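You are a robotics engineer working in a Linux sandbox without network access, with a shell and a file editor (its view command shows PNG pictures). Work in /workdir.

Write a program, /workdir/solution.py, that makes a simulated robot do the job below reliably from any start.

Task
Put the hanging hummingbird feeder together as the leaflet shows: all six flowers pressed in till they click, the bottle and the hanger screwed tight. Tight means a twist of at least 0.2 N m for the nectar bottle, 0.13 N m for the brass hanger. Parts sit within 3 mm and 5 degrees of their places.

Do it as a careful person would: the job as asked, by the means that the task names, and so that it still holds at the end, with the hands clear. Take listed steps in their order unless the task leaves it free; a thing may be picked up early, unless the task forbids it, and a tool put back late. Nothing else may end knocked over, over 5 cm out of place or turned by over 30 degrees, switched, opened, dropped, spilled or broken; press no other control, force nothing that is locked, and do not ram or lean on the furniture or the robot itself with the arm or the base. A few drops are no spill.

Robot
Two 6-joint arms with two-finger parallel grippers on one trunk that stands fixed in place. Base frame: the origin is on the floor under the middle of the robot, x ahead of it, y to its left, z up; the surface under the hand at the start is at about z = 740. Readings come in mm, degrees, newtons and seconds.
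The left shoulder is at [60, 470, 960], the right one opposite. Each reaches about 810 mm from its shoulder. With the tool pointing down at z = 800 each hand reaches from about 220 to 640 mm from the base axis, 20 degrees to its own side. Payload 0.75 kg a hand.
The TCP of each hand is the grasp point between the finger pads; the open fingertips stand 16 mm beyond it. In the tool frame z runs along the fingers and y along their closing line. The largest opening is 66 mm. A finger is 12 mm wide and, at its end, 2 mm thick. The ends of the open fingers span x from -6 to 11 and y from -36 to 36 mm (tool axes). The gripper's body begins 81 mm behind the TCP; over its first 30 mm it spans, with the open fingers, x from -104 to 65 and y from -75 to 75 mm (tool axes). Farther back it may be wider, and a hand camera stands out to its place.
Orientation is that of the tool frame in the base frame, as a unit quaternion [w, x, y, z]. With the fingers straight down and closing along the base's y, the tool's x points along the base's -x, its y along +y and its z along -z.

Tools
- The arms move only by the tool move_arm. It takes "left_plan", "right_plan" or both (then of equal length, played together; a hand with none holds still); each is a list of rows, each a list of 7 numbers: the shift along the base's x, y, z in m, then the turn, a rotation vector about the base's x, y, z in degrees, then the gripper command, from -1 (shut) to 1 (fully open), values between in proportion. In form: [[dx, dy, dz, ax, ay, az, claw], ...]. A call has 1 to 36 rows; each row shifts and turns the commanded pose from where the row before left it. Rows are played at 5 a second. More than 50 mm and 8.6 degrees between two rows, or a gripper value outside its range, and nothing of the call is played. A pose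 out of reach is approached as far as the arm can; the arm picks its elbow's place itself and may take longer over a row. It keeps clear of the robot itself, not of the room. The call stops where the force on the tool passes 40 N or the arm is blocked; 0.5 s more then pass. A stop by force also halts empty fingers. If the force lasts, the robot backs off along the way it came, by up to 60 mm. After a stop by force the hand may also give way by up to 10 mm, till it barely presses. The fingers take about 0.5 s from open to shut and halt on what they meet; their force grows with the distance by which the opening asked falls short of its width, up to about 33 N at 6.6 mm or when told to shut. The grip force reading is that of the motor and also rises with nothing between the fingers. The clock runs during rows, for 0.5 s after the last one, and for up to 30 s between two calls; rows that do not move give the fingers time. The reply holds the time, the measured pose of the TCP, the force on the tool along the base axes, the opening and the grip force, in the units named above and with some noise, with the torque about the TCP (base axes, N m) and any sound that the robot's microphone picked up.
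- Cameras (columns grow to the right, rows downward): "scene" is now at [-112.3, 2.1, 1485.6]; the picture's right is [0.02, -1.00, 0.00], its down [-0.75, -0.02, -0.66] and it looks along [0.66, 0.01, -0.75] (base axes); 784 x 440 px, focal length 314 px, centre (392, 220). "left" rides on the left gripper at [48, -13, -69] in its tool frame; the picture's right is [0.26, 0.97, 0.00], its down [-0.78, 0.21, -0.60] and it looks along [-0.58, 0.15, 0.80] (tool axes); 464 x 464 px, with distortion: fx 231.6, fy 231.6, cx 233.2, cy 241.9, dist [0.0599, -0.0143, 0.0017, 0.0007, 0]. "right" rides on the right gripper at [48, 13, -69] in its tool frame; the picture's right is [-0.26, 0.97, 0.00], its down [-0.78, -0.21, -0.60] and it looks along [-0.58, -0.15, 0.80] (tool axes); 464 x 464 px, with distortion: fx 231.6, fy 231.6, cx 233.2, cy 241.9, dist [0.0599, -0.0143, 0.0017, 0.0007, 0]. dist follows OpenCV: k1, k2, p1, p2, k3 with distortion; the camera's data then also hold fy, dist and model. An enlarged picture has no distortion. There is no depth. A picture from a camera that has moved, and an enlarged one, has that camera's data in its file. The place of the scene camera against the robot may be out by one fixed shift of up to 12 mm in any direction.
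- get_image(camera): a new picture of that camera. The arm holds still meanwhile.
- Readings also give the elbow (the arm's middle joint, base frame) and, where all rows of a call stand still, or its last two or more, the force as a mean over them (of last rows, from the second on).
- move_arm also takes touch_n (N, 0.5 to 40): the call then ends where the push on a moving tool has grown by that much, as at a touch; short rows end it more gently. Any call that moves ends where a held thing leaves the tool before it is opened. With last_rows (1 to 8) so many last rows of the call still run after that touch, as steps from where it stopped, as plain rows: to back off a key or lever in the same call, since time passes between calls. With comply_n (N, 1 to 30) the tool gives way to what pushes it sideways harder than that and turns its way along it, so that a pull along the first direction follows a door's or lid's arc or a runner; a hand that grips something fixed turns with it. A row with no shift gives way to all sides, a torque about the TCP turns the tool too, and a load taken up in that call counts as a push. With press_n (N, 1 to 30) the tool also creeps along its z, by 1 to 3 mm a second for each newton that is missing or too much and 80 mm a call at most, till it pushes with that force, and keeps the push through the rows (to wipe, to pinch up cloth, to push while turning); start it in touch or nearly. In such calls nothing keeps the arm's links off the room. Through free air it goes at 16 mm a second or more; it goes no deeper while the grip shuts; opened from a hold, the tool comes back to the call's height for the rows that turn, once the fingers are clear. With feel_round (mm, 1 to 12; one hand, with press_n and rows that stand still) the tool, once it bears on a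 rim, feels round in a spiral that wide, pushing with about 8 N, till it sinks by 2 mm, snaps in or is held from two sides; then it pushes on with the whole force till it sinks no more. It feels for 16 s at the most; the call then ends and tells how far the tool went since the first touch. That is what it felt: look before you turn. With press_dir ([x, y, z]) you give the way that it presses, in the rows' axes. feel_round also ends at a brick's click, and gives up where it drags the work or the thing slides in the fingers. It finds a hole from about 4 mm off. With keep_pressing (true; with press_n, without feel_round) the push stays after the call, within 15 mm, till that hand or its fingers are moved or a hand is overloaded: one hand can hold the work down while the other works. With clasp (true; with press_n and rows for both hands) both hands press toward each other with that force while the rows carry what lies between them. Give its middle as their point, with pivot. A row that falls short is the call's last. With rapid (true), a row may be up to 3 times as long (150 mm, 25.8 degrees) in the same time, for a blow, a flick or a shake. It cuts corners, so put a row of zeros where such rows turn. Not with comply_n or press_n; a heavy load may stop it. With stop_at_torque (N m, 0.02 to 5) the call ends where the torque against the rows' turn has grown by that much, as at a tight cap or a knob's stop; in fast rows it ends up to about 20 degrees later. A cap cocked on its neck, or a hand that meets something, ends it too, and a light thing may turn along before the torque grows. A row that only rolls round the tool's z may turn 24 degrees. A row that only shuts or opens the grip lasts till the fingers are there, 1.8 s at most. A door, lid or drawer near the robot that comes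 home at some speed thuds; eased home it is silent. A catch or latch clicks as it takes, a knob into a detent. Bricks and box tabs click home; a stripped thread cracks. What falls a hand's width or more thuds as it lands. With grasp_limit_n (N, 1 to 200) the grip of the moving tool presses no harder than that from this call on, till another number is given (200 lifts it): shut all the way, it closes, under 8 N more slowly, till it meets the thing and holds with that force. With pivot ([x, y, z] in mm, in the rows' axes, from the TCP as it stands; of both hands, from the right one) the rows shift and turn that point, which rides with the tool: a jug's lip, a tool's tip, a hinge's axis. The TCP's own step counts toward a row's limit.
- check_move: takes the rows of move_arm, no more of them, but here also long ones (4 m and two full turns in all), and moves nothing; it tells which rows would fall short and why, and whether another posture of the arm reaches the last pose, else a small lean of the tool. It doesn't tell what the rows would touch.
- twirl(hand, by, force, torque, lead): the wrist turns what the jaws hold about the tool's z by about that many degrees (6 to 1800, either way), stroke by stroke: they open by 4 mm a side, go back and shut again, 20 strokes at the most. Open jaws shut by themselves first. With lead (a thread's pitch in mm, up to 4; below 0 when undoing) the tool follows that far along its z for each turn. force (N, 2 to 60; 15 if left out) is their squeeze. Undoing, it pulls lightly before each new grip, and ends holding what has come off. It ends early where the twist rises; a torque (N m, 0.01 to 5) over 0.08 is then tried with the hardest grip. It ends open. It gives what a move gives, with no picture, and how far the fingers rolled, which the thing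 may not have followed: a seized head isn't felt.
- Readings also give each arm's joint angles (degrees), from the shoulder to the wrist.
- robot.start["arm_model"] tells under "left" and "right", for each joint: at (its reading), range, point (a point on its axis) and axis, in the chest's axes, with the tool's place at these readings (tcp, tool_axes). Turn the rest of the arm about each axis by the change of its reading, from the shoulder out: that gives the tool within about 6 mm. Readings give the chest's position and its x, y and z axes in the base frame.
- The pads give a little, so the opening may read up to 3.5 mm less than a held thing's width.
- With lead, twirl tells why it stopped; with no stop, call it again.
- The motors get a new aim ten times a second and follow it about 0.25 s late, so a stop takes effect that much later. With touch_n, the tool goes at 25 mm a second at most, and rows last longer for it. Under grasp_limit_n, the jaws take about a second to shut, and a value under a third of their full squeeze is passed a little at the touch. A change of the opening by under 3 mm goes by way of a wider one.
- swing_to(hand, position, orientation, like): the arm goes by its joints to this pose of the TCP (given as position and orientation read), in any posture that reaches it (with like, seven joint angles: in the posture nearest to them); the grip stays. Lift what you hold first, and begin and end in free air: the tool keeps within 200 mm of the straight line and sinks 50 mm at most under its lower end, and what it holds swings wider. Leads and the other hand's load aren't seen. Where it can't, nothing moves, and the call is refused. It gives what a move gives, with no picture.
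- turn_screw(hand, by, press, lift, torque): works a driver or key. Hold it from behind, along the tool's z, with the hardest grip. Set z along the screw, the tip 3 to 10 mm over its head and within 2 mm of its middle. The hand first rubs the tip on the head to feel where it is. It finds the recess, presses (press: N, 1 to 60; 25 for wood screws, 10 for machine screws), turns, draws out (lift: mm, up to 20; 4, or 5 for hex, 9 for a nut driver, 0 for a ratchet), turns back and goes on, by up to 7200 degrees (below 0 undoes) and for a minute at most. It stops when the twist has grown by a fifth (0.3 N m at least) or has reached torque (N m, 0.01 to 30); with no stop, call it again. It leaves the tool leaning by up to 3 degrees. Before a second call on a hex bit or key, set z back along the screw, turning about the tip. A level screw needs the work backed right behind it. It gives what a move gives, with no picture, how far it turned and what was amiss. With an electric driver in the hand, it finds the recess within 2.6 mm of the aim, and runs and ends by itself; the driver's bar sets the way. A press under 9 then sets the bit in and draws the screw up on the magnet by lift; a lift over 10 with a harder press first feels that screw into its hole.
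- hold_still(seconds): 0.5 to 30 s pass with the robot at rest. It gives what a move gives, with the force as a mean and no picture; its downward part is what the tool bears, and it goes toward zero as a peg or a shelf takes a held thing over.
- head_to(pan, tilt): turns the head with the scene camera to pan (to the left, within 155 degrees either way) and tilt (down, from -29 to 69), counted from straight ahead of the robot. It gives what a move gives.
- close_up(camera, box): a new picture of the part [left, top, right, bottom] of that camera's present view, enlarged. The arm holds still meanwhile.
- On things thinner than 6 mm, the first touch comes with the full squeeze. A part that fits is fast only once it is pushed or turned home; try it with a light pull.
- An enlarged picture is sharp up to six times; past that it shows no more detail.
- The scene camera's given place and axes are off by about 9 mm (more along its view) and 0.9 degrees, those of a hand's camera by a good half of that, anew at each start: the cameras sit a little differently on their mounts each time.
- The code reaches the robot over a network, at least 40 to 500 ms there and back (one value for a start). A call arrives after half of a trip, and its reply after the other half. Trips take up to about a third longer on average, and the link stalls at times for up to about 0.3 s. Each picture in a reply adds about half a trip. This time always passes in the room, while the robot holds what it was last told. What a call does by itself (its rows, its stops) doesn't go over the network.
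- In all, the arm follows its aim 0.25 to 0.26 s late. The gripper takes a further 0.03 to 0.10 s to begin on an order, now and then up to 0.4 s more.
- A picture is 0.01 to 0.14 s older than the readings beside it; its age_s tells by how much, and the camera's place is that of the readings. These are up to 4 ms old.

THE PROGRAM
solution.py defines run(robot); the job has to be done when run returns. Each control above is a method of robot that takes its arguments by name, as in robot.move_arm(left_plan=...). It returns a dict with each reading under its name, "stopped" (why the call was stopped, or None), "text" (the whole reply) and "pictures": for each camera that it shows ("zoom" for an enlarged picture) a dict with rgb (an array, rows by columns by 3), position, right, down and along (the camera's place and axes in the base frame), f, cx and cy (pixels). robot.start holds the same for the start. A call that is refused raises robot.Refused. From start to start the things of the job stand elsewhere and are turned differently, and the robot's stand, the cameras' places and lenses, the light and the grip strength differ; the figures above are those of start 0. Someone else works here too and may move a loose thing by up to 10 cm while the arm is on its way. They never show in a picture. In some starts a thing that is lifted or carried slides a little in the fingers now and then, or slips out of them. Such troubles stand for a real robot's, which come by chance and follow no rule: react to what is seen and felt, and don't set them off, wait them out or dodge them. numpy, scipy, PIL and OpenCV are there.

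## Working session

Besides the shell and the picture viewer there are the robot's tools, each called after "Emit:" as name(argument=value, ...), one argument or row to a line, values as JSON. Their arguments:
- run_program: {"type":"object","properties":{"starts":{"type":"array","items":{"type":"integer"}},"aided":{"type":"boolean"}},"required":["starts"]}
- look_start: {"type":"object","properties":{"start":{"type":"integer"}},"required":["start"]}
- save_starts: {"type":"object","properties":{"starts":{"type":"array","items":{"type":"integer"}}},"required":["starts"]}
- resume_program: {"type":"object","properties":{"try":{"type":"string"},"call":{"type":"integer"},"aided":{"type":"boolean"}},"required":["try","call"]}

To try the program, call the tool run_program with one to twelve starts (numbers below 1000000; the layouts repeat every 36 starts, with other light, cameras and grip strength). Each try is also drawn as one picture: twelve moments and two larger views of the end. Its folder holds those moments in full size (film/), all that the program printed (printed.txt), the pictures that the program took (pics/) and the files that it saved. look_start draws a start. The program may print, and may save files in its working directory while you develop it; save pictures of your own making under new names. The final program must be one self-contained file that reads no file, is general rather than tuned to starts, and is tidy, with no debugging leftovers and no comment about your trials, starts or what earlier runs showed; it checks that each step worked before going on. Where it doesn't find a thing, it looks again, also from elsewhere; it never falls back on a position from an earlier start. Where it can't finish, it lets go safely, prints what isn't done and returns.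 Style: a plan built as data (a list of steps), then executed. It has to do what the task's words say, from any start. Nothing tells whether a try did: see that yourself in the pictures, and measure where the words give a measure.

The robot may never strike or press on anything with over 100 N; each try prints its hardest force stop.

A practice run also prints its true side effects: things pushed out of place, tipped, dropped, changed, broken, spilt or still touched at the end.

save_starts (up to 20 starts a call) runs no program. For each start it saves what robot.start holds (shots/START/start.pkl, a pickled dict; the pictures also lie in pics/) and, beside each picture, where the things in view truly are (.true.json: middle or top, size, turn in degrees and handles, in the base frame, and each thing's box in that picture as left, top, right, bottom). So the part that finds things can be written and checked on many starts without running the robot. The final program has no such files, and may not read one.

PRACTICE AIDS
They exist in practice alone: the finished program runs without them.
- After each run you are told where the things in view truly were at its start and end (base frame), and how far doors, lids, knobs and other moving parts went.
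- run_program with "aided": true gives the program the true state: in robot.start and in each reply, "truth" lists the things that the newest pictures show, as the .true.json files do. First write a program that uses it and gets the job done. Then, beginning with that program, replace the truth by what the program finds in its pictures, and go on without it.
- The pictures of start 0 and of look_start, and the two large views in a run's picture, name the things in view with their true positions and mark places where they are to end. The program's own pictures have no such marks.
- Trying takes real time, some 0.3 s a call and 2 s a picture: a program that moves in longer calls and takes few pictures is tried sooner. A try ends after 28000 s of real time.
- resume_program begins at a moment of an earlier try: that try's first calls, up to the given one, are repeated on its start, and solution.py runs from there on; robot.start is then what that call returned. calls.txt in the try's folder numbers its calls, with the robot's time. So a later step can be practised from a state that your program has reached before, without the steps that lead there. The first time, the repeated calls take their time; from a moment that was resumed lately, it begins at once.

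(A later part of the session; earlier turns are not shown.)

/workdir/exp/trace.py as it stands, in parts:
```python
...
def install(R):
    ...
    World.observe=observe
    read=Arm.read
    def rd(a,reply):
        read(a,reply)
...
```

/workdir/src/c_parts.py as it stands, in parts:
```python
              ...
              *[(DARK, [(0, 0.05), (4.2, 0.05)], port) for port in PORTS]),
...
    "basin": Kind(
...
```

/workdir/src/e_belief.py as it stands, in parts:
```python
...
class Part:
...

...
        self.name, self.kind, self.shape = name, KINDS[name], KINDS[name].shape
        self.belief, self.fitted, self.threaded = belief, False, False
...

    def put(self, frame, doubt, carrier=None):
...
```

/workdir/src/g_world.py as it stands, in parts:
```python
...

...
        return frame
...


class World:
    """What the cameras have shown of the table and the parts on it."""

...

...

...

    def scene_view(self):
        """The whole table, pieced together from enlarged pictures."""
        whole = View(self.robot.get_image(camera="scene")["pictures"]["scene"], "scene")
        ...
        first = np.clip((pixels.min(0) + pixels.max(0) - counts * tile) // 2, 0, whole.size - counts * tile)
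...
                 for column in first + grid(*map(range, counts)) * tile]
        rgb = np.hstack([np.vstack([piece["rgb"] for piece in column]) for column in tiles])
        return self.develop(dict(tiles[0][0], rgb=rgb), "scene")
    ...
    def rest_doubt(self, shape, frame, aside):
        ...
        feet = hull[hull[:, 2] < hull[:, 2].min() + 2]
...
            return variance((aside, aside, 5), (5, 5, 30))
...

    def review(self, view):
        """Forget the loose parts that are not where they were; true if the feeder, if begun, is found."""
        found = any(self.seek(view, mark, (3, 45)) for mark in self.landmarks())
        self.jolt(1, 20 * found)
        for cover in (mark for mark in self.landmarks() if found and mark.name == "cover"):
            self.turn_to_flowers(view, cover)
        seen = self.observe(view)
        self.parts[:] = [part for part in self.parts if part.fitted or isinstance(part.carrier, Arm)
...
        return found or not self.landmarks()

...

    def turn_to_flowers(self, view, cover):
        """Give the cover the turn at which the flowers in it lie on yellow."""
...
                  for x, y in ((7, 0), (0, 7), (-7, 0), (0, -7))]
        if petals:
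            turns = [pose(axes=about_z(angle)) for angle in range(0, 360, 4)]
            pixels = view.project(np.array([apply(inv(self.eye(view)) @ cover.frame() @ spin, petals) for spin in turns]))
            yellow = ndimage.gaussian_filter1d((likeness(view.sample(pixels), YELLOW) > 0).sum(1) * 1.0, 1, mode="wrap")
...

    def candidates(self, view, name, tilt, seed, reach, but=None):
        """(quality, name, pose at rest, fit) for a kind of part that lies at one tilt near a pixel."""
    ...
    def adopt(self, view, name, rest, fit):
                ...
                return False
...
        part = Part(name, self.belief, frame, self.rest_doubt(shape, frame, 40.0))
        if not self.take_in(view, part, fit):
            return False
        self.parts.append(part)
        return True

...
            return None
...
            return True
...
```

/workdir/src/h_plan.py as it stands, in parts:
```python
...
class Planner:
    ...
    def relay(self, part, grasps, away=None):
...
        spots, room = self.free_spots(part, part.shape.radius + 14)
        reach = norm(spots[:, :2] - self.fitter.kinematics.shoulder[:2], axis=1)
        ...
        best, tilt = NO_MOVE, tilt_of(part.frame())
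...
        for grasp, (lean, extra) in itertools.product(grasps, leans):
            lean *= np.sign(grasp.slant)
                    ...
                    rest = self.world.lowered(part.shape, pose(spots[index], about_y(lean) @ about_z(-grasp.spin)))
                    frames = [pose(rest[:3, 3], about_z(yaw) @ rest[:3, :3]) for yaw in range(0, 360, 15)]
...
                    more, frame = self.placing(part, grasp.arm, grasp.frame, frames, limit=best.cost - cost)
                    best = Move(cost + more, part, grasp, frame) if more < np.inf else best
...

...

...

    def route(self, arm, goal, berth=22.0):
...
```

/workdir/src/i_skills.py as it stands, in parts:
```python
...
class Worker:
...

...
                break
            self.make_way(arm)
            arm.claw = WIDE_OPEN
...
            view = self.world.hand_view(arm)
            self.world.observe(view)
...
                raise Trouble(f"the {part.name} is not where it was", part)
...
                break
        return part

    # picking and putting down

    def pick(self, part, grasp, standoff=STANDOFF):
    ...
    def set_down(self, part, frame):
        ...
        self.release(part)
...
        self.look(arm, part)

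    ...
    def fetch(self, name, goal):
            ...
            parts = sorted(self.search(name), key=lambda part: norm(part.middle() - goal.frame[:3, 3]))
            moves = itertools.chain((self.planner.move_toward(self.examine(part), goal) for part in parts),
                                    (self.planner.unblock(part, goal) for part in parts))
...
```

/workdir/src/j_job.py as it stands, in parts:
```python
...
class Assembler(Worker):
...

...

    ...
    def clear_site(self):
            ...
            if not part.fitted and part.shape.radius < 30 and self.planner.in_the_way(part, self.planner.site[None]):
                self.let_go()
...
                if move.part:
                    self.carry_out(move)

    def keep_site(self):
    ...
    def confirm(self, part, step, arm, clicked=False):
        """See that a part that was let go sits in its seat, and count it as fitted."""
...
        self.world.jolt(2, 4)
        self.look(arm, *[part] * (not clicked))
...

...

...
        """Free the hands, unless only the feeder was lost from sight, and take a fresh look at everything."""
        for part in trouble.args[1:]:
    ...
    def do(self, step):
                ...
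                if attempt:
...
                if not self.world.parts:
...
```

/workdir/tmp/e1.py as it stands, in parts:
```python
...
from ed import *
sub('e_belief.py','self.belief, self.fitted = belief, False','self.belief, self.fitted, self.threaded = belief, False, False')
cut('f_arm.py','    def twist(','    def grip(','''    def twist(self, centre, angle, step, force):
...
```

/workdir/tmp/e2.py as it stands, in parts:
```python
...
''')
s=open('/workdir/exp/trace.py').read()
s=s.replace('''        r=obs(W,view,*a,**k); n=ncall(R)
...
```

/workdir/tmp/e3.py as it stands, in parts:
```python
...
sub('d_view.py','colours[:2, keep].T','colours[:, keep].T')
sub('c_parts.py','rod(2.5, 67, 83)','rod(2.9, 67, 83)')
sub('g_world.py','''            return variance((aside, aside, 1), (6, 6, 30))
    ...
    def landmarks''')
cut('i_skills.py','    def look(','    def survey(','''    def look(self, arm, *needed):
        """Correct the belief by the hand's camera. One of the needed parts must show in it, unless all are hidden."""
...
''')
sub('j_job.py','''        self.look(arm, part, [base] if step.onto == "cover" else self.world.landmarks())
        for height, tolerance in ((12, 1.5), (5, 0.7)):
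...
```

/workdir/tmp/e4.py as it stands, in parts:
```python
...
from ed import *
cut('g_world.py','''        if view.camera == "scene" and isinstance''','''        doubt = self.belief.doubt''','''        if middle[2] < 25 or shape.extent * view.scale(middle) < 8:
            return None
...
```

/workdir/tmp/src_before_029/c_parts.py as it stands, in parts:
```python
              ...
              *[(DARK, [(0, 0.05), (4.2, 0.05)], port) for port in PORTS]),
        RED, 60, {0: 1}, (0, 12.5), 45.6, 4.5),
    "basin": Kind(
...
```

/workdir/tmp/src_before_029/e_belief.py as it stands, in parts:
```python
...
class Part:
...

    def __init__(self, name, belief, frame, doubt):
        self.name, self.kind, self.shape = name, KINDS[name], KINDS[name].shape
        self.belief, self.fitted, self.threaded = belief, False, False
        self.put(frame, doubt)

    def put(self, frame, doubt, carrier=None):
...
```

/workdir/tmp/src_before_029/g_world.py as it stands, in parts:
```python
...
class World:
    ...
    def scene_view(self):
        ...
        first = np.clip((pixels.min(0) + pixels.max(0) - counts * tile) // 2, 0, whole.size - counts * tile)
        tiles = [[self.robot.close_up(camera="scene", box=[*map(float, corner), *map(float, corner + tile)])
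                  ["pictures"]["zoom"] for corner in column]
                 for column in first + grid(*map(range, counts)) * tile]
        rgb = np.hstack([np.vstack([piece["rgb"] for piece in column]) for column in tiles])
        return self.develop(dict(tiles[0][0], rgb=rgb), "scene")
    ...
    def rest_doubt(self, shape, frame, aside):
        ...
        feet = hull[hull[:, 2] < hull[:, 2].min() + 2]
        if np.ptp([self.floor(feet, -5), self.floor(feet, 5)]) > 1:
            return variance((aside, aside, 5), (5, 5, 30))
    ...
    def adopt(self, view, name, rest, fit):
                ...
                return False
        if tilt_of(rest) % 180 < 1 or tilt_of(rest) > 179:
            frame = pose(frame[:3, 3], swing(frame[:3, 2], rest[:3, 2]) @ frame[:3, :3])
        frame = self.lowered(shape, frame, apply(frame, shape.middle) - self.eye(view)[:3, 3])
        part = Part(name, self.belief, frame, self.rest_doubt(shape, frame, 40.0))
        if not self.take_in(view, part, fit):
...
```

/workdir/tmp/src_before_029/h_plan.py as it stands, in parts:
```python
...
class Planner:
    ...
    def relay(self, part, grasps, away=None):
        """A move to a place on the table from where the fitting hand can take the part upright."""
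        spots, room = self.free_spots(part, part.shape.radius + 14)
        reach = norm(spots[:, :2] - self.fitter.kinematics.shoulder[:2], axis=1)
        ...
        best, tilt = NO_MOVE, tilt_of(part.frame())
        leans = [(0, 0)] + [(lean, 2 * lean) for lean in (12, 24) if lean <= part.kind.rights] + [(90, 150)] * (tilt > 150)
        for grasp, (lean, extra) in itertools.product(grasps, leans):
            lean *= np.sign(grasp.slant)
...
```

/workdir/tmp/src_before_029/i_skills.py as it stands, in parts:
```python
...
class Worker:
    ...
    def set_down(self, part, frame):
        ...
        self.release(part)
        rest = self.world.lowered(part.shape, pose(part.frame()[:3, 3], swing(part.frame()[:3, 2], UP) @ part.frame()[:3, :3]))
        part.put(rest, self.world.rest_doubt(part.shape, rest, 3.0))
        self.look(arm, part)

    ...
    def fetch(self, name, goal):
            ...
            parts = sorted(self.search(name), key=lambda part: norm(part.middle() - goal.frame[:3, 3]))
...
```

```bash
cd /workdir && git status >/dev/null 2>&1 || true; cp -r src tmp/src_before_029; cat > tmp/e.py <<'EOF'
from ed import *
# --- parts, belief
sub('c_parts.py', 'RED, 60, {0: 1}, (0, 12.5), 45.6, 4.5),', 'RED, 60, {0: 1}, (0, 11.5), 45.6, 5, sag=-4),')
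sub('e_belief.py', 'def __init__(self, name, belief, frame, doubt):', 'def __init__(self, name, belief, frame, doubt, carrier=None):',
    '        self.put(frame, doubt)\n', '        self.put(frame, doubt, carrier)\n')
# --- world
sub('g_world.py', '''    def scene_view(self):
''', '''    def piece(self, camera, corner, size):
        box = [*map(float, corner), *map(float, corner + size)]
        return self.robot.close_up(camera=camera, box=box)["pictures"]["zoom"]

    def enlarged(self, view, part):
        """A closer view of what lies round a part."""
        size = view.size // self.ZOOM
        corner = np.clip(view.project(apply(inv(self.eye(view)), part.middle())) - size / 2, 0, view.size - size)
        return self.develop(self.piece(view.camera, corner.round(), size), view.camera)

    def scene_view(self):
''', '''        tiles = [[self.robot.close_up(camera="scene", box=[*map(float, corner), *map(float, corner + tile)])
                  ["pictures"]["zoom"] for corner in column]
                 for column in first + grid(*map(range, counts)) * tile]
''', '''        tiles = [[self.piece("scene", corner, tile) for corner in column]
                 for column in first + grid(*map(range, counts)) * tile]
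''', 'if np.ptp([self.floor(feet, -5), self.floor(feet, 5)]) > 1:', 'if np.ptp([self.floor(feet, -11), self.floor(feet, 11)]) > 1:')
cut('g_world.py', '    def review(self, view):', '    def candidates(', '''    def review(self, view):
        """Forget the loose parts that are not where they were; true if the feeder, if begun, is found."""
        found = any(self.seek(view, mark, (3, 45)) for mark in self.landmarks())
        self.jolt(1, 20 * found)
        for cover in (mark for mark in self.landmarks() if found and mark.name == "cover"):
            self.turn_to_flowers(view, cover)
        seen = self.observe(view)
        self.parts[:] = [part for part in self.parts if part.fitted or isinstance(part.carrier, Arm)
                         or (seen[part] or self.seek(view, part, (3,))) and self.colours_agree(view, part)]
        return found or not self.landmarks()

    def colours_agree(self, view, part):
        return view.match(part.shape, inv(self.eye(view)) @ part.frame(), 2, self.things(view, part))[1] > 0.45

    def turn_to_flowers(self, view, cover):
        """Give the cover the turn at which the flowers in it lie on yellow."""
        petals = [apply(part.local(), (x, y, 17)) for part in self.parts if part.carrier is cover and part.fitted
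                  for x, y in ((7, 0), (0, 7), (-7, 0), (0, -7))]
        if petals:
            turns = [pose(axes=about_z(angle)) for angle in range(0, 360, 4)]
            pixels = view.project(np.array([apply(inv(self.eye(view)) @ cover.frame() @ spin, petals) for spin in turns]))
            yellow = ndimage.gaussian_filter1d((likeness(view.sample(pixels), YELLOW) > 0).sum(1) * 1.0, 1, mode="wrap")
            best = yellow.argmax() if yellow.max() > yellow[0] + 2 else 0
            cover.put(cover.frame() @ turns[best], variance((0.4, 0.4, 0.1), (0.05, 0.05, 4)), cover.carrier)

''')
sub('g_world.py', '''        if tilt_of(rest) % 180 < 1 or tilt_of(rest) > 179:
            frame = pose(frame[:3, 3], swing(frame[:3, 2], rest[:3, 2]) @ frame[:3, :3])
        frame = self.lowered(shape, frame, apply(frame, shape.middle) - self.eye(view)[:3, 3])
        part =''', '''        frame = self.lowered(shape, squared(frame, rest), apply(frame, shape.middle) - self.eye(view)[:3, 3])
        part =''', '''        self.parts.append(part)
        return True
''', '''        self.parts.append(part)
        return True

    def reconsider(self, view, part):
        """Try every way in which a part can lie. True if it lies as believed, False if otherwise, None if it is gone."""
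        shape, seed = part.shape, view.project(apply(inv(self.eye(view)), part.middle()))
        found = [one for tilt in part.kind.rests for one in self.candidates(view, part.name, tilt, seed, 18, part)]
        quality, _, rest, fit = max(found, key=lambda candidate: candidate[0], default=[0] * 4)
        if quality < 0.28:
            return None
        frame = squared(self.eye(view) @ fit.frame, rest)
        if angle_between(frame[:3, 2], part.frame()[:3, 2]) < 20 and self.seek(view, part, (1, 4)):
            return True
        frame = self.lowered(shape, shifted(frame, part.middle() - apply(frame, shape.middle)))
        part.put(frame, self.rest_doubt(shape, frame, 8.0))
        return False if self.take_in(view, part, fit) else None
''', '''class World:
''', '''def squared(frame, rest):
    """The frame with its axis set plumb, if that of the pose at rest is."""
    if 1 < tilt_of(rest) < 179:
        return frame
    return pose(frame[:3, 3], swing(frame[:3, 2], rest[:3, 2]) @ frame[:3, :3])


class World:
''')
# --- planner
sub('h_plan.py', '''        leans = [(0, 0)] + [(lean, 2 * lean) for lean in (12, 24) if lean <= part.kind.rights] + [(90, 150)] * (tilt > 150)
''', '''        leans = [(lean, 2 * lean) for lean in (0, 12, 24) if lean <= part.kind.rights]
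        leans += [(tilt if tilt < 150 else 90, 150)] * (tilt > 60)
''', '''                    frames = [pose(rest[:3, 3], about_z(yaw) @ rest[:3, :3]) for yaw in range(0, 360, 15)]
''', '''                    frames = [pose(rest[:3, 3], about_z(yaw) @ rest[:3, :3]) for yaw in range(0, 360, 15)]
                    inward = unit((self.fitter.kinematics.shoulder - spots[index])[:2])
                    frames = [frame for frame in frames if abs(lean) < 60 or frame[:2, 2] @ inward > 0.5]
''', '''        """A move to a place on the table from where the fitting hand can take the part upright."""
''', '''        """A move to a place where the fitting hand can take the part: upright, or else lying with its top toward it."""
''', '''    # paths
''', '''    # views and paths

    def viewpoint(self, part, used):
        """An arm and a pose of its tool from which a part shows from the side, along none of the used lines of sight."""
        middle, axis, obstacles, best = part.middle(), part.frame()[:3, 2], self.obstacles(part), (np.inf, None, None)
        for arm, bearing, distance in itertools.product(self.world.arms.values(), range(0, 360, 20), (270, 350)):
            sight, axes = about_z(bearing) @ (0.85, 0, -0.53), pointing_down(bearing)
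            tool = pose(middle - distance * sight - axes @ arm.camera()[:3, 3], axes)
            cost = self.strain(arm, tool, part.kind) + 60 * abs(sight @ axis) + 0.1 * distance
            cost += 0.04 * norm((tool - arm.tool())[:3, 3]) + 80 * sum(sight @ other > 0.75 for other in used)
            if cost < best[0] and self.arm_gaps(arm, tool, WIDE_OPEN, obstacles).min() > 20:
                ray = middle - np.outer(np.arange(24, distance, 10), sight)
                cost += 10 * max(0.0, -self.gaps(ray, np.full(len(ray), 13), obstacles).min())
                best = (cost, arm, tool) if cost < best[0] else best
        return best[1:]
''')
# --- skills
sub('i_skills.py', '''    # picking and putting down
''', '''    def examine(self, part):
        """Look at a flower from the side till it is plain how it lies, which a view from above leaves open."""
        in_hole, sights = any(hole.aside(part.frame()[:3, 3]) < 0 for hole in self.world.holes), []
        while part.name == "flower" and not part.carrier and not in_hole and len(sights) < 3:
            arm, tool = self.planner.viewpoint(part, sights)
            if arm is None:
                break
            self.make_way(arm)
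            arm.claw = WIDE_OPEN
            self.travel(arm, tool)
            view = self.world.hand_view(arm)
            self.world.observe(view)
            as_believed = self.world.reconsider(self.world.enlarged(view, part), part)
            if as_believed is None:
                raise Trouble(f"the {part.name} is not where it was", part)
            sights.append(unit(part.middle() - self.world.eye(view)[:3, 3]))
            if as_believed and abs(sights[-1] @ part.frame()[:3, 2]) < 0.65:
                break
        return part

    # picking and putting down
''', '''        rest = self.world.lowered(part.shape, pose(part.frame()[:3, 3], swing(part.frame()[:3, 2], UP) @ part.frame()[:3, :3]))
        part.put(rest, self.world.rest_doubt(part.shape, rest, 3.0))
''', '''        rest = self.world.lowered(part.shape, squared(part.frame(), frame if tilt_of(frame) > 60 else np.eye(4)))
        part.put(rest, self.world.rest_doubt(part.shape, rest, 4.0))
''', '(self.planner.move_toward(part, goal) for part in parts)', '(self.planner.move_toward(self.examine(part), goal) for part in parts)')
# --- job
sub('j_job.py', 'ATTEMPTS = 5', 'ATTEMPTS = 8',
'''                move = self.planner.relay(part, self.planner.grasps(part))
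                if move.part:
                    self.let_go()
                    self.carry_out(move)
''', '''                self.let_go()
                move = self.planner.relay(part, self.planner.grasps(self.examine(part)))
                if move.part:
                    self.carry_out(move)
''', '''        self.seat(part, step, variance((1, 1, 2.5), (2, 2, 15)))
''', '''        self.seat(part, step, variance((1, 1, 2.5), (0.5, 0.5, 40) if step.thread else (2, 2, 15)))
''', '''    def recover(self, trouble):
''', '''    def allow_for_drop(self, step):
        """A part that went missing may have fallen into its seat; the next survey keeps it only if it shows there."""
        if step.part in self.world.missing() and self.named(step.onto, True):
            base, doubt = self.base(step), variance((3, 3, 6), (6, 6, 30))
            part = Part(step.part, self.world.belief, base.frame() @ step.seat @ pose(5 * UP), doubt, base)
            part.threaded = bool(step.thread)
            self.world.parts.append(part)

    def recover(self, step, trouble):
''', '''            self.let_go()
            if not self.survey() and''', '''            self.let_go()
            self.allow_for_drop(step)
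            if not self.survey() and''', 'self.recover(trouble)', 'self.recover(step, trouble)')
EOF
PYTHONPATH=. python3 tmp/e.py && python3 mk.py exp/trace.py exp/full.py && python3 -c "import dv" && cat fitshape.py | head -60; ./tr.sh 028; ./tr.sh 026; python3 t19.py 028_3 435 hanger 1
```

```text
from dv import *
def visible(v,sh,fr,others=()):
    eye=inv(fr)[:3,3]; sp=6/v.scale(apply(fr,sh.middle)); P,T=sh.contour(eye,sp)
    uv=v.project(apply(fr,P)); n=v.normals(fr,P,T)
    d=np.max([v.cast([(sh,fr),*others],uv+s*n)[1] for s in(-.2,.2)],axis=0)
    return sp,P,uv,n,(norm(P-eye,axis=1)<d+.7)&v.shows(uv,5)
def edges(v,uv,n,span):
    o=np.arange(-span-2,span+2.01,.25); S=v.sample(uv[:,None]+o[None,:,None]*n[:,None])
    S=S+v.sample(uv[:,None]+o[None,:,None]*n[:,None]+1.5*(n@[[0,1],[-1,0]])[:,None])+v.sample(uv[:,None]+o[None,:,None]*n[:,None]-1.5*(n@[[0,1],[-1,0]])[:,None])
    g=norm(ndimage.gaussian_filter1d(S/3,3,axis=1,order=1),axis=2)*4
    pk=np.zeros_like(g,bool); pk[:,1:-1]=(g[:,1:-1]>=g[:,:-2])&(g[:,1:-1]>g[:,2:]); pk[:,abs(o)>span]=0
    m=pk*np.sqrt(g)*(1-.6*(o/span)**2); b=m.argmax(1); G=g[np.arange(len(b)),b]
    return o[b],np.clip((G-1.5)/6,0,1)*(m.max(1)>0)
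def bundle(make,par,sd,views,spans=(8,6,4,3,2.5,2,2),psd=(2,2,2,1,1,3)):
    names=list(par); x0=np.array([par[k] for k in names],float); x=x0.copy(); sd=np.array([sd.get(k,2.) for k in names]); N=len(x); V=len(views); ch=np.zeros((V,6))
    mk_=lambda x:make(**dict(zip(names,x)))
    for span in spans:
        sh=mk_(x); shs=[mk_(x+1e-4*e) for e in np.eye(N)]; J=[];Y=[];Wt=[]
        for i,(v,f0,others) in enumerate(views):
            fr=nudged(f0,ch[i],sh.middle); sp,P,uv,n,ok=visible(v,sh,fr,others)
            if ok.sum()<5: continue
            o,w=edges(v,uv[ok],n[ok],span); j=np.zeros((ok.sum(),N+6*V))
            for k,s2 in enumerate(shs):
                P2=s2.contour(inv(fr)[:3,3],sp)[0]
                if len(P2)==len(P): j[:,k]=((v.project(apply(fr,P2))-uv)*n).sum(1)[ok]/1e-4
            for k,e in enumerate(np.eye(6)): j[:,N+6*i+k]=((v.project(apply(nudged(f0,ch[i]+1e-3*e,sh.middle),P))-uv)*n).sum(1)[ok]/1e-3
            J.append(j);Y.append(o);Wt.append(w)
        J,Y,Wt=np.vstack(J),np.concatenate(Y),np.concatenate(Wt); pr=1/np.r_[sd,np.tile(psd,V)]**2; cur=np.r_[x-x0,ch.ravel()]; st=0*cur; s=span/3
        for _ in range(6):
            w=Wt/(1+((J@st-Y)/s)**2)**2/s**2*.2; H=(J.T*w)@J+np.diag(pr); st=np.linalg.solve(H,(J.T*w)@Y-pr*cur)
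        x+=st[:N]; ch+=st[N:].reshape(V,6)
    e=np.sqrt(np.diag(inv(H)))[:N]; print(' '.join(f'{k}={a:.2f}±{b:.2f}' for k,a,b in zip(names,x,e)))
    sh=mk_(x); ims=[]
    for i,(v,f0,others) in enumerate(views):
        fr=nudged(f0,ch[i],sh.middle); sp,P,uv,n,ok=visible(v,sh,fr,others); im=np.clip(v.rgb,0,255).astype(np.uint8)[:,:,::-1].copy()
        for u in uv[ok]: cv2.circle(im,tuple(np.round(u*16).astype(int)),9,(255,0,0),-1,cv2.LINE_AA,4)
        ims.append(im)
    return ims,ch
def shots(name,run='012_start5'):
    out=[]
    for n,z,fr,rep,g in pickle.load(open(f'runs/{run}/shots.pkl','rb')):
        if n==name: v=View(z,'left',g); out.append((v,inv(v.reported)@rep@fr,()))
    return out
def state(path):
    import lib_all,types
    class U(pickle.Unpickler):
        def persistent_load(s,i):
            if i=='robot': return None
            a,b=i.split(':'); return KINDS[b] if a=='kind' else KINDS[b].shape if a=='shape' else getattr(lib_all,b)
    return U(open(path,'rb')).load()
def hand_views(W,L,idx,frame,base=0):
    out=[]
    for i in idx:
        n,k,r=L[i-base]; a=W.arms[k['camera']]; a.opening=[x[2][a.hand+'_opening'] for x in L[:i-base] if a.hand+'_opening' in x[2]][-1]
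        v=W.develop(r['pictures'][a.hand],a.hand); out.append((v,inv(W.eye(v))@frame,()))
    return out
def snap(path):
    import lib_all,gzip
    class U(pickle.Unpickler):
        def persistent_load(s,i):
028_start0: @185: flower gone;@242: flower does not sit in its place;@257: flower gone;@274: flower gone;@295: fingers missed flower;= left ['flower', 'flower', 'flower', 'flower', 'bottle', 'moat', 'han;
028_start11: = left [] cpu 202;
028_start2: @175: flower gone;@196: fingers missed flower;@218: fingers missed flower;@251: flower gone;@695: hanger does not sit in its place;= left [] cpu 296;
028_start3: @444: hanger is out of reach;@454: hanger is out of reach;@474: hanger is out of reach;@487: hanger is out of reach;@515: hanger gone;= left ['hanger'] cpu 225;
028_start4: = left [] cpu 236;
028_start6: @63: left: held thing left tool;@109: no loose cover is to be seen;@153: no loose cover is to be seen;@197: no loose cover is to be seen;@241: no loose cover is to be seen;= left ['cover', 'flower', 'flower', 'flower', 'flower', 'flower', 'fl;
028_start8: @174: fingers missed flower;= left [] cpu 242;
028_start9: = left [] cpu 218;
026_start0: @37: left: arm was blocked;@40: left: arm was blocked;@86: basin gone;@97: basin gone;@108: basin gone;@119: basin gone;@130: basin gone;= left ['ring', 'cover', 'flower', 'flower', 'flower', 'flower', 'flow;
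026_start12: = left [] cpu 180;
026_start15: = left [] cpu 183;
026_start3: @410: hanger is out of reach;@423: hanger is out of reach;@433: hanger is out of reach;@443: hanger is out of reach;@453: hanger is out of reach;= left ['hanger'] cpu 178;
026_start7: = left [] cpu 200;
026_start8: @64: right: held thing left tool;@372: bottle has shifted in fingers;@395: bottle is out of reach;@408: bottle is out of reach;@418: bottle is out of reach;@428: bottle is out of reach;= left ['bottle', 'moat', 'hanger'] cpu 190;
[524.37 -99.27 749.57] 112.16417672148049 [ 0.91  0.16 -0.38] [425.34 282.06 740.05] left
[('r', -136, 10), ('r', 124, 12), ('r', 136, 12), ('r', -124, 12), ('r', -146, 13), ('r', 146, 16), ('r', -151, 20), ('r', 151, 20), ('r', 161, 21), ('r', 156, 22), ('r', 112, 25), ('r', -112, 27), ('r', 166, 44), ('r', -156, 60)]
left
left
right 112:5/4#9 124:15/4#9 136:20/4#9 146:20/4#9 151:18/4#9 156:18/4#9 161:21/4#9
right -112:5/4#9 -124:15/4#9 -136:20/4#9 -146:20/4#9 -151:18/4#9 -156:18/-7#3 -161:21/-19#3
173.31476060184343
```

```bash
cd /workdir && sed -n 60,90p fitshape.py; cat > t21.py <<'EOF'
from fitshape import *
import lib_all,glob,re
for run in sys.argv[1:]:
    run=run.replace('_','_start'); T=open(f'runs/{run}/trace.txt').read()
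    cps=[int(x) for x in re.findall(r'CHECKPOINT (\d+)',T)]; sv=[int(x) for x in re.findall(r'\nsurvey @(\d+)',T)]
    S=list(surveys(run))
    for k,(n,pic) in enumerate(zip(sv,S)):
        if k==0 or k>3: continue
        cp=max(c for c in cps if c<=n); w,i=state(f'runs/{run}/state{cp}.pkl'); W=w.world; st=lib_all.PLAN[i]
        if i==0: continue
        loose=w.named(st.part,False)
        if st.part not in W.missing(): W.parts.remove(loose[0])
        w.allow_for_drop(st); p=W.parts[-1]
        v=W.develop(pic,'scene'); W.find_boards(v); ca=W.colours_agree; sc={}
        def c(view,part):
            sc[part]=view.match(part.shape, inv(W.eye(view)) @ part.frame(), 2, W.things(view, part))[1]; return ca(view,part)
        W.colours_agree=c; W.review(v)
        print(run,n,st.part,'KEPT' if p in W.parts else 'no',f'{sc.get(p,-1):.2f} h {w.height(p,st):.1f} |',' '.join(f'{q.name[:3]}{s:.2f}' for q,s in sc.items() if q is not p))
EOF
python3 t21.py 028_6 028_0 028_2 028_3 028_8 026_8 026_3
```

```text
        def persistent_load(s,i):
            if i=='robot': return None
            a,b=i.split(':'); return KINDS[b] if a=='kind' else KINDS[b].shape if a=='shape' else getattr(lib_all,b)
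    f=gzip.open(path); W=U(f).load(); v=U(f).load(); v.rgb=v.rgb.astype(np.float32)*np.float32(W.gains[v.camera]); return W,v
def surveys(run):
    import json; from PIL import Image
    fs=sorted(glob.glob(f'/workdir/runs/{run}/pics/*_zoom.json')); groups=[]
    for f in fs:
        n=int(os.path.basename(f).split('_')[0])
        if not groups or n!=groups[-1][-1][0]+1: groups.append([])
        groups[-1].append((n,f))
    for g in groups:
        P=[dict(json.load(open(f)),rgb=np.array(Image.open(f[:-4]+'png').convert('RGB'))) for n,f in g]
        rows=len({round(p['cy']) for p in P})
        yield dict(P[0],rgb=np.hstack([np.vstack([p['rgb'] for p in P[i:i+rows]]) for i in range(0,len(P),rows)]))
028_start6 67 cover KEPT 0.93 h 2.0 | bot0.92 moa0.95 flo0.91 flo0.90 flo0.91 flo0.90 flo0.90 flo0.89 han0.70
028_start6 76 cover KEPT 0.93 h 2.1 | bot0.92 moa0.95 flo0.92 flo0.90 flo0.91 flo0.90 flo0.89 flo0.89 han0.70
028_start6 111 cover KEPT 0.93 h 1.9 | bot0.92 moa0.94 flo0.90 flo0.89 flo0.90 flo0.92 flo0.92 flo0.91 han0.67
028_start0 189 flower no -1.00 h 5.0 | bot0.90 moa0.91 flo0.92 flo0.92 flo0.92 han0.72
028_start0 246 flower KEPT 0.94 h 6.5 | bot0.89 moa0.90 flo0.92 flo0.91 flo0.92 han0.72
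028_start0 261 flower KEPT 0.94 h 7.7 | bot0.89 moa0.90 flo0.91 flo0.91 flo0.93 han0.72
028_start2 179 flower no -1.00 h 5.0 | bot0.89 moa0.91 flo0.92 han0.60
028_start2 200 flower no -1.00 h 5.0 | bot0.89 moa0.91 flo0.92 han0.59
028_start2 222 flower no -1.00 h 5.0 | bot0.90 moa0.91 flo0.92 han0.59
028_start3 435 hanger no -1.00 h 5.0 | 
028_start3 446 hanger no -1.00 h 5.0 | 
028_start3 456 hanger no -1.00 h 5.0 | 
028_start8 178 flower KEPT 0.85 h 33.3 | bot0.93 moa0.97 flo0.93 flo0.89 flo0.73 han0.50
026_start8 68 cover no -1.00 h 5.0 | bot0.92 moa0.96 flo0.93 flo0.92 flo0.91 flo0.93 flo0.91 flo0.91 han0.56
026_start8 376 bottle no -1.00 h 5.0 | moa0.97 han0.56
026_start8 385 bottle no -1.00 h 5.0 | moa0.97 han0.56
026_start3 414 hanger no -1.00 h 5.0 | 
026_start3 425 hanger no -1.00 h 5.0 | 
026_start3 435 hanger no -1.00 h 5.0 | 
```

```bash
cd /workdir && cat > tmp/e.py <<'EOF'
from ed import *
sub('g_world.py', 'and self.colours_agree(view, part)]', 'and self.plausible(view, part)]',
'''    def colours_agree(self, view, part):
        return view.match(part.shape, inv(self.eye(view)) @ part.frame(), 2, self.things(view, part))[1] > 0.45
''', '''    def plausible(self, view, part):
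        """Whether the colours bear a sighting out, and a part on the feeder has not strayed from its seat."""
        _, score = view.match(part.shape, inv(self.eye(view)) @ part.frame(), 2, self.things(view, part))
        return score > 0.35 and not (part.carrier and norm(self.belief[part][:3]) > 12)
''')
EOF
PYTHONPATH=. python3 tmp/e.py && python3 - <<'EOF'
import re
s=open('/workdir/exp/trace.py').read()
if 'reconsider' not in s:
    s=s.replace("    read=Arm.read\n","""    rec=World.reconsider
    def reconsider(W,view,p):
        t0=tilt_of(p.frame()); cand=W.candidates; Q=[]
        def c(*a):
            for x in cand(*a): Q.append(f'{a[2]}:{x[0]:.2f}'); yield x
        W.candidates=c; r=rec(W,view,p); del W.candidates
        say(f'  EXAM#{ncall(R)} {r} was {t0:.0f}',*Q,'->',truth_miss(R,p))
        im=overlay_(view,W.things(view)); cv2.putText(im,str(ncall(R)),(4,18),0,.6,(255,255,255),2); cv2.imwrite(f'look{ncall(R):04d}.jpg',im,[1,80])
        return r
    World.reconsider=reconsider
    read=Arm.read
""")
    open('/workdir/exp/trace.py','w').write(s)
EOF
python3 mk.py exp/trace.py exp/full.py && python3 -c "import dv"
```

```text
(no output)
```

Emit:
run_program(
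  starts=[0,3,6,2],
  aided=true,
)

```text
start 0: the program ran to its end; ended at 1491 s after 690 calls; force stops 0; side effects: none; picture: runs/029_start0/film.png
truly, at the start (base frame, mm): feeder basin middle [573.0, 163.0, 764.0], turned 83.0 degrees; perch ring middle [468.0, 419.0, 763.0], turned -66.0 degrees; feeder cover middle [384.0, 26.0, 757.0], turned 88.0 degrees; ant moat middle [673.0, -162.0, 753.0], turned 109.0 degrees; feeder flower middle [368.0, 146.0, 749.0], turned 33.0 degrees; feeder flower middle [331.0, -237.0, 749.0], turned -9.0 degrees; feeder flower middle [427.0, -122.0, 758.0], turned -4.0 degrees; feeder flower middle [288.0, -191.0, 749.0], turned -166.0 degrees; feeder flower middle [427.0, -78.0, 758.0], turned 158.0 degrees; feeder flower middle [453.0, -271.0, 749.0], turned -78.0 degrees; nectar bottle middle [511.0, -120.0, 830.0], turned -3.0 degrees; brass hanger middle [675.0, -80.0, 761.0], turned -23.0 degrees; right feeder parts board middle [460.0, -105.0, 752.0], turned -90.0 degrees
truly, at the end (base frame, mm): feeder basin middle [471.0, 192.0, 764.0], turned 54.0 degrees; perch ring middle [471.0, 192.0, 756.0], turned -136.0 degrees; feeder cover middle [472.0, 191.0, 781.0], turned 76.0 degrees; ant moat middle [471.0, 192.0, 913.0], turned 168.0 degrees; feeder flower middle [482.0, 234.0, 776.0], turned -84.0 degrees; feeder flower middle [504.0, 161.0, 776.0], turned 144.0 degrees; feeder flower middle [430.0, 179.0, 776.0], turned 67.0 degrees; feeder flower middle [461.0, 149.0, 776.0], turned -105.0 degrees; feeder flower middle [440.0, 222.0, 776.0], turned -26.0 degrees; feeder flower middle [514.0, 204.0, 776.0], turned -136.0 degrees; nectar bottle middle [471.0, 192.0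, 858.0], turned 134.0 degrees; brass hanger middle [471.0, 192.0, 947.0], turned -176.0 degrees; left feeder parts board middle [468.0, 419.0, 749.0], turned -66.0 degrees

start 3: the program ran to its end; ended at 1473 s after 615 calls; force stops 0; side effects: none; picture: runs/029_start3/film.png
truly, at the start (base frame, mm): feeder basin middle [429.0, 295.0, 764.0], turned -100.0 degrees; perch ring middle [349.0, 539.0, 763.0], turned -84.0 degrees; feeder cover middle [290.0, 101.0, 758.0], turned -112.0 degrees; ant moat middle [590.0, 33.0, 753.0], turned -21.0 degrees; feeder flower middle [294.0, -176.0, 749.0], turned -90.0 degrees; feeder flower middle [415.0, 138.0, 749.0], turned 90.0 degrees; feeder flower middle [386.0, -20.0, 758.0], turned -175.0 degrees; feeder flower middle [465.0, 128.0, 749.0], turned -138.0 degrees; feeder flower middle [284.0, 212.0, 749.0], turned -159.0 degrees; feeder flower middle [321.0, -14.0, 758.0], turned -159.0 degrees; nectar bottle middle [407.0, -85.0, 830.0], turned -49.0 degrees; brass hanger middle [532.0, -104.0, 750.0], turned -84.0 degrees; right feeder parts board middle [360.0, -5.0, 752.0], turned -90.0 degrees; left feeder parts board middle [349.0, 539.0, 749.0], turned -84.0 degrees; feeder leaflet middle [763.0, 209.0, 873.0], turned -85.0 degrees
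truly, at the end (base frame, mm): feeder basin middle [430.0, 294.0, 764.0], turned -100.0 degrees; perch ring middle [429.0, 296.0, 756.0], turned -120.0 degrees; feeder cover middle [429.0, 294.0, 781.0], turned -72.0 degrees; ant moat middle [590.0, 33.0, 753.0], turned -21.0 degrees; feeder flower middle [253.0, 47.0, 757.0], turned 132.0 degrees; feeder flower middle [400.0, 261.0, 776.0], turned -174.0 degrees; feeder flower middle [284.0, 208.0, 751.0], turned 64.0 degrees; feeder flower middle [443.0, 253.0, 776.0], turned 49.0 degrees; feeder flower middle [386.0, 303.0, 776.0], turned -131.0 degrees; feeder flower middle [473.0, 285.0, 776.0], turned -150.0 degrees; nectar bottle middle [407.0, -85.0, 830.0], turned -49.0 degrees; brass hanger middle [532.0, -104.0, 750.0], turned -84.0 degrees; left feeder parts board middle [349.0, 539.0, 749.0], turned -84.0 degrees
flower onto cover: the flower is not where it was
flower onto cover: the flower is out of reach
flower onto cover: the flower is not where it was
flower onto cover: the flower is not where it was
flower onto cover: the flower is not where it was
flower onto cover: the flower is not where it was
flower onto cover: the flower is not where it was
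flower onto cover: the flower is not where it was
flower onto cover: the flower is not where it was
flower onto cover: the flower is not where it was
flower onto cover: the flower is not where it was
flower onto cover: the flower is not where it was
flower onto cover: the flower is out of reach
flower onto cover: the flower is not where it was

start 6: the program ran to its end; ended at 1692 s after 815 calls; force stops 0; side effects: none; picture: runs/029_start6/film.png
truly, at the start (base frame, mm): feeder basin middle [335.0, 188.0, 764.0], turned 68.0 degrees; perch ring middle [399.0, 470.0, 763.0], turned -96.0 degrees; feeder cover middle [313.0, -12.0, 758.0], turned -50.0 degrees; ant moat middle [624.0, -116.0, 753.0], turned -121.0 degrees; feeder flower middle [589.0, 24.0, 749.0], turned 107.0 degrees; feeder flower middle [501.0, -174.0, 758.0], turned -99.0 degrees; feeder flower middle [377.0, -252.0, 749.0], turned -176.0 degrees; feeder flower middle [550.0, -57.0, 749.0], turned -33.0 degrees; feeder flower middle [555.0, -182.0, 749.0], turned -93.0 degrees; feeder flower middle [545.0, -11.0, 749.0], turned 25.0 degrees; nectar bottle middle [480.0, 164.0, 821.0], turned -20.0 degrees; brass hanger middle [490.0, 77.0, 761.0], turned 58.0 degrees; right feeder parts board middle [410.0, -105.0, 752.0], turned -90.0 degrees
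truly, at the end (base frame, mm): feeder basin middle [329.0, 195.0, 764.0], turned 25.0 degrees; perch ring middle [329.0, 194.0, 756.0], turned -177.0 degrees; feeder cover middle [330.0, 194.0, 781.0], turned -80.0 degrees; ant moat middle [329.0, 196.0, 913.0], turned 17.0 degrees; feeder flower middle [288.0, 209.0, 776.0], turned 13.0 degrees; feeder flower middle [337.0, 151.0, 776.0], turned 112.0 degrees; feeder flower middle [363.0, 223.0, 776.0], turned 94.0 degrees; feeder flower middle [296.0, 166.0, 776.0], turned -26.0 degrees; feeder flower middle [371.0, 179.0, 776.0], turned -111.0 degrees; feeder flower middle [322.0, 238.0, 776.0], turned 91.0 degrees; nectar bottle middle [329.0, 195.0, 858.0], turned 41.0 degrees; brass hanger middle [329.0, 195.0, 947.0], turned 172.0 degrees; left feeder parts board middle [399.0, 470.0, 749.0], turned -96.0 degrees
flower onto cover: the flower is not where it was
flower onto cover: the left arm was stopped: stopped in row 4 (left hand): the held thing left the tool; the commanded pose is now the measured one
flower onto cover: the left arm was stopped: stopped in row 19 (left hand): the arm was blocked (hand on something outside); the commanded pose is now the measured one

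start 2: the program ran to its end; ended at 1677 s after 740 calls; force stops 0; side effects: none; picture: runs/029_start2/film.png
truly, at the start (base frame, mm): feeder basin middle [492.0, 288.0, 764.0], turned -83.0 degrees; perch ring middle [449.0, 523.0, 763.0], turned -80.0 degrees; feeder cover middle [362.0, 48.0, 758.0], turned -111.0 degrees; ant moat middle [659.0, 202.0, 753.0], turned -173.0 degrees; feeder flower middle [372.0, 215.0, 749.0], turned -168.0 degrees; feeder flower middle [332.0, 226.0, 749.0], turned 3.0 degrees; feeder flower middle [487.0, -200.0, 749.0], turned -84.0 degrees; feeder flower middle [358.0, -199.0, 749.0], turned 85.0 degrees; feeder flower middle [636.0, 123.0, 749.0], turned -112.0 degrees; feeder flower middle [510.0, -134.0, 749.0], turned 178.0 degrees; nectar bottle middle [534.0, 150.0, 821.0], turned -144.0 degrees; brass hanger middle [478.0, -9.0, 770.0], turned -47.0 degrees; right feeder parts board middle [460.0, -5.0, 752.0], turned -90.0 degrees; left feeder parts board middle [449.0, 523.0, 749.0], turned -80.0 degrees
truly, at the end (base frame, mm): feeder basin middle [483.0, 270.0, 764.0], turned -123.0 degrees; perch ring middle [484.0, 269.0, 756.0], turned -162.0 degrees; feeder cover middle [483.0, 270.0, 781.0], turned -116.0 degrees; ant moat middle [484.0, 270.0, 913.0], turned 154.0 degrees; feeder flower middle [459.0, 306.0, 776.0], turned 169.0 degrees; feeder flower middle [439.0, 267.0, 776.0], turned -176.0 degrees; feeder flower middle [508.0, 233.0, 776.0], turned 166.0 degrees; feeder flower middle [527.0, 272.0, 776.0], turned -67.0 degrees; feeder flower middle [503.0, 309.0, 776.0], turned 6.0 degrees; feeder flower middle [464.0, 230.0, 776.0], turned -101.0 degrees;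 nectar bottle middle [483.0, 270.0, 858.0], turned -24.0 degrees; brass hanger middle [483.0, 270.0, 947.0], turned -20.0 degrees; left feeder parts board middle [449.0, 523.0, 749.0], turned -80.0 degrees
flower onto cover: the flower is not where it was
```

```bash
cd /workdir; ./tr.sh 029; grep -h -A0 'EXAM\|TROUBLE' runs/029_start3/trace.txt | cut -c1-170
```

```text
029_start0: = left [] cpu 295;
029_start2: @107: flower gone;= left [] cpu 362;
029_start3: @166: flower gone;@304: flower is out of reach;@320: flower gone;@343: flower gone;@366: flower gone;@385: flower gone;@460: flower gone;@476: flower gone;@492: flower gone;@508: flower gone;@524: flower gone;@540: flower gone;@594: flower is out of reach;@610: flower gone;= left ['flower', 'flower', 'bottle', 'moat', 'hanger'] cpu 530;
029_start6: @345: flower gone;@424: left: held thing left tool;@463: left: arm was blocked (hand on something outside);= left [] cpu 347;
  EXAM#76 True was 0 0:0.80 47:0.46 47:0.59 180:0.22 90:0.33 90:0.26 -> [-6.5,3.2,0.3] tilt 0.1/0
--
  EXAM#104 True was 0 0:0.78 47:0.63 47:0.59 180:0.48 90:0.28 90:0.28 -> [-6.2,3.9,0.4] tilt 0.2/0
--
  EXAM#131 True was 2 0:0.79 47:0.56 47:0.48 180:0.45 90:0.25 90:0.30 -> [-6.3,3.5,0.1] tilt 1.3/0
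--
  EXAM#160 True was 0 0:0.77 47:0.54 47:0.55 180:0.48 90:0.32 90:0.27 -> [-5.3,3.9,0.2] tilt 0.2/0
--
= TROUBLE @166 in pick: the flower is not where it was
--
  EXAM#182 True was 180 0:0.20 47:0.26 47:0.37 180:0.66 90:0.27 90:0.25 -> [-6.0,5.1,0.0] tilt 179.9/180
--
  EXAM#203 True was 88 0:0.13 47:0.21 47:0.22 180:0.14 90:0.47 90:0.43 -> [-5.4,3.1,0.1] tilt 88.9/90
--
  EXAM#224 True was 88 0:0.12 47:0.20 47:0.21 180:0.15 90:0.43 90:0.51 -> [-5.6,3.7,-0.5] tilt 89.7/90
--
  EXAM#244 True was 90 0:0.12 47:0.22 47:0.19 180:0.14 90:0.44 90:0.48 -> [-4.8,4.4,-0.3] tilt 89.8/90
--
  EXAM#266 True was 89 0:0.13 47:0.19 47:0.20 180:0.14 90:0.48 90:0.54 -> [-5.3,3.9,-0.3] tilt 89.8/90
--
  EXAM#287 True was 89 0:0.15 47:0.20 47:0.21 180:0.14 90:0.43 90:0.47 -> [-4.9,3.3,-0.4] tilt 89.9/90
--
= TROUBLE @304 in click_in: the flower is out of reach
--
  EXAM#320 None was 49 0:0.21 47:0.20 47:0.21 180:0.13 90:0.20 90:0.14 -> [-9.1,6.4,-1.9] tilt 48.8/90
= TROUBLE @320 in examine: the flower is not where it was
--
  EXAM#336 False was 89 0:0.31 47:0.25 47:0.23 180:0.24 90:0.27 90:0.37 -> [-14.0,9.5,0.1] tilt 90.5/90
--
  EXAM#339 False was 90 0:0.17 47:0.23 47:0.18 180:0.23 90:0.37 90:0.38 -> [-3.6,5.3,0.1] tilt 91.8/90
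--
  EXAM#343 None was 92 0:0.14 47:0.14 47:0.14 180:0.13 90:0.24 90:0.18 -> [-4.9,4.3,-0.4] tilt 91.5/90
= TROUBLE @343 in examine: the flower is not where it was
--
  EXAM#359 False was 89 0:0.27 47:0.20 47:0.21 180:0.22 90:0.35 90:0.39 -> [-13.7,9.1,0.2] tilt 91.6/90
--
  EXAM#362 False was 92 0:0.19 47:0.20 47:0.24 180:0.24 90:0.28 90:0.28 -> [-3.6,5.1,0.4] tilt 92.0/90
--
  EXAM#366 None was 92 0:0.17 47:0.14 47:0.14 180:0.14 90:0.16 90:0.06 -> [-4.5,4.4,-0.2] tilt 91.9/90
= TROUBLE @366 in examine: the flower is not where it was
--
  EXAM#382 False was 84 0:0.37 47:0.29 47:0.24 180:0.26 90:0.33 90:0.38 -> [-13.7,9.0,0.2] tilt 91.2/90
--
  EXAM#385 None was 91 0:0.16 47:0.21 47:0.21 180:0.24 90:0.19 90:0.19 -> [-13.7,9.5,0.4] tilt 91.4/90
= TROUBLE @385 in examine: the flower is not where it was
--
  EXAM#401 False was 91 0:0.31 47:0.22 47:0.30 180:0.25 90:0.21 90:0.26 -> [-8.6,9.8,-2.0] tilt 0.0/90
--
  EXAM#404 False was 0 0:0.27 47:0.42 47:0.49 180:0.26 90:0.20 90:0.20 -> [-10.8,5.0,-2.6] tilt 42.1/90
--
  EXAM#408 False was 42 0:0.16 47:0.31 47:0.17 180:0.18 90:0.11 90:0.10 -> [-6.5,8.6,-3.4] tilt 53.7/90
--
  EXAM#412 False was 47 0:0.57 47:0.50 47:0.59 180:0.48 90:0.25 90:0.30 -> [-4.3,3.5,-0.2] tilt 56.7/0
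--
  EXAM#415 False was 57 0:0.56 47:0.44 47:0.52 180:0.49 90:0.33 90:0.25 -> [-5.6,5.2,-0.0] tilt 0.0/0
--
  EXAM#419 True was 0 0:0.37 47:0.24 47:0.21 180:0.23 90:0.18 90:0.18 -> [-2.7,5.3,-0.1] tilt 0.2/0
--
  EXAM#460 None was 54 0:0.14 47:0.16 47:0.14 180:0.15 90:0.17 90:0.10 -> [-5.7,8.0,-2.3] tilt 53.9/90
= TROUBLE @460 in examine: the flower is not where it was
--
  EXAM#476 None was 180 0:0.13 47:0.10 47:0.10 180:0.13 90:0.18 90:0.11 -> [-1.8,7.8,-2.0] tilt 180.0/90
= TROUBLE @476 in examine: the flower is not where it was
--
  EXAM#492 None was 50 0:0.13 47:0.13 47:0.15 180:0.09 90:0.17 90:0.13 -> [-10.5,9.3,-3.0] tilt 49.5/90
= TROUBLE @492 in examine: the flower is not where it was
--
  EXAM#508 None was 0 0:0.12 47:0.08 47:0.10 180:0.09 90:0.17 90:0.11 -> [-9.9,6.6,-2.0] tilt 0.0/90
= TROUBLE @508 in examine: the flower is not where it was
--
  EXAM#524 None was 88 0:0.21 47:0.21 47:0.11 180:0.18 90:0.22 90:0.26 -> [-9.1,4.4,0.3] tilt 88.5/90
= TROUBLE @524 in examine: the flower is not where it was
--
  EXAM#540 None was 180 0:0.09 47:0.08 47:0.07 180:0.10 90:0.17 90:0.11 -> [-2.7,7.0,-2.0] tilt 180.0/90
= TROUBLE @540 in examine: the flower is not where it was
--
  EXAM#556 False was 45 0:0.58 47:0.52 47:0.59 180:0.29 90:0.26 90:0.25 -> [-0.2,5.9,-1.1] tilt 51.3/0
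--
  EXAM#559 False was 51 0:0.49 47:0.28 47:0.29 180:0.26 90:0.26 90:0.18 -> [-0.4,1.6,-0.1] tilt 0.0/0
--
  EXAM#563 False was 0 0:0.51 47:0.61 47:0.60 180:0.23 90:0.27 90:0.27 -> [-2.5,1.5,-1.2] tilt 51.4/0
--
  EXAM#587 False was 0 0:0.45 47:0.72 47:0.70 180:0.48 90:0.51 90:0.50 -> [-6.3,6.3,-0.3] tilt 50.0/47
--
  EXAM#591 False was 50 0:0.30 47:0.66 47:0.59 180:0.35 90:0.20 90:0.13 -> [-2.9,7.3,-0.2] tilt 49.1/47
--
  EXAM#594 True was 49 0:0.10 47:0.58 47:0.56 180:0.15 90:0.16 90:0.10 -> [-2.8,5.3,-1.1] tilt 48.3/47
= TROUBLE @594 in click_in: the flower is out of reach
--
  EXAM#610 None was 90 0:0.22 47:0.18 47:0.11 180:0.13 90:0.23 90:0.18 -> [-9.2,4.0,0.4] tilt 89.9/90
= TROUBLE @610 in examine: the flower is not where it was
```

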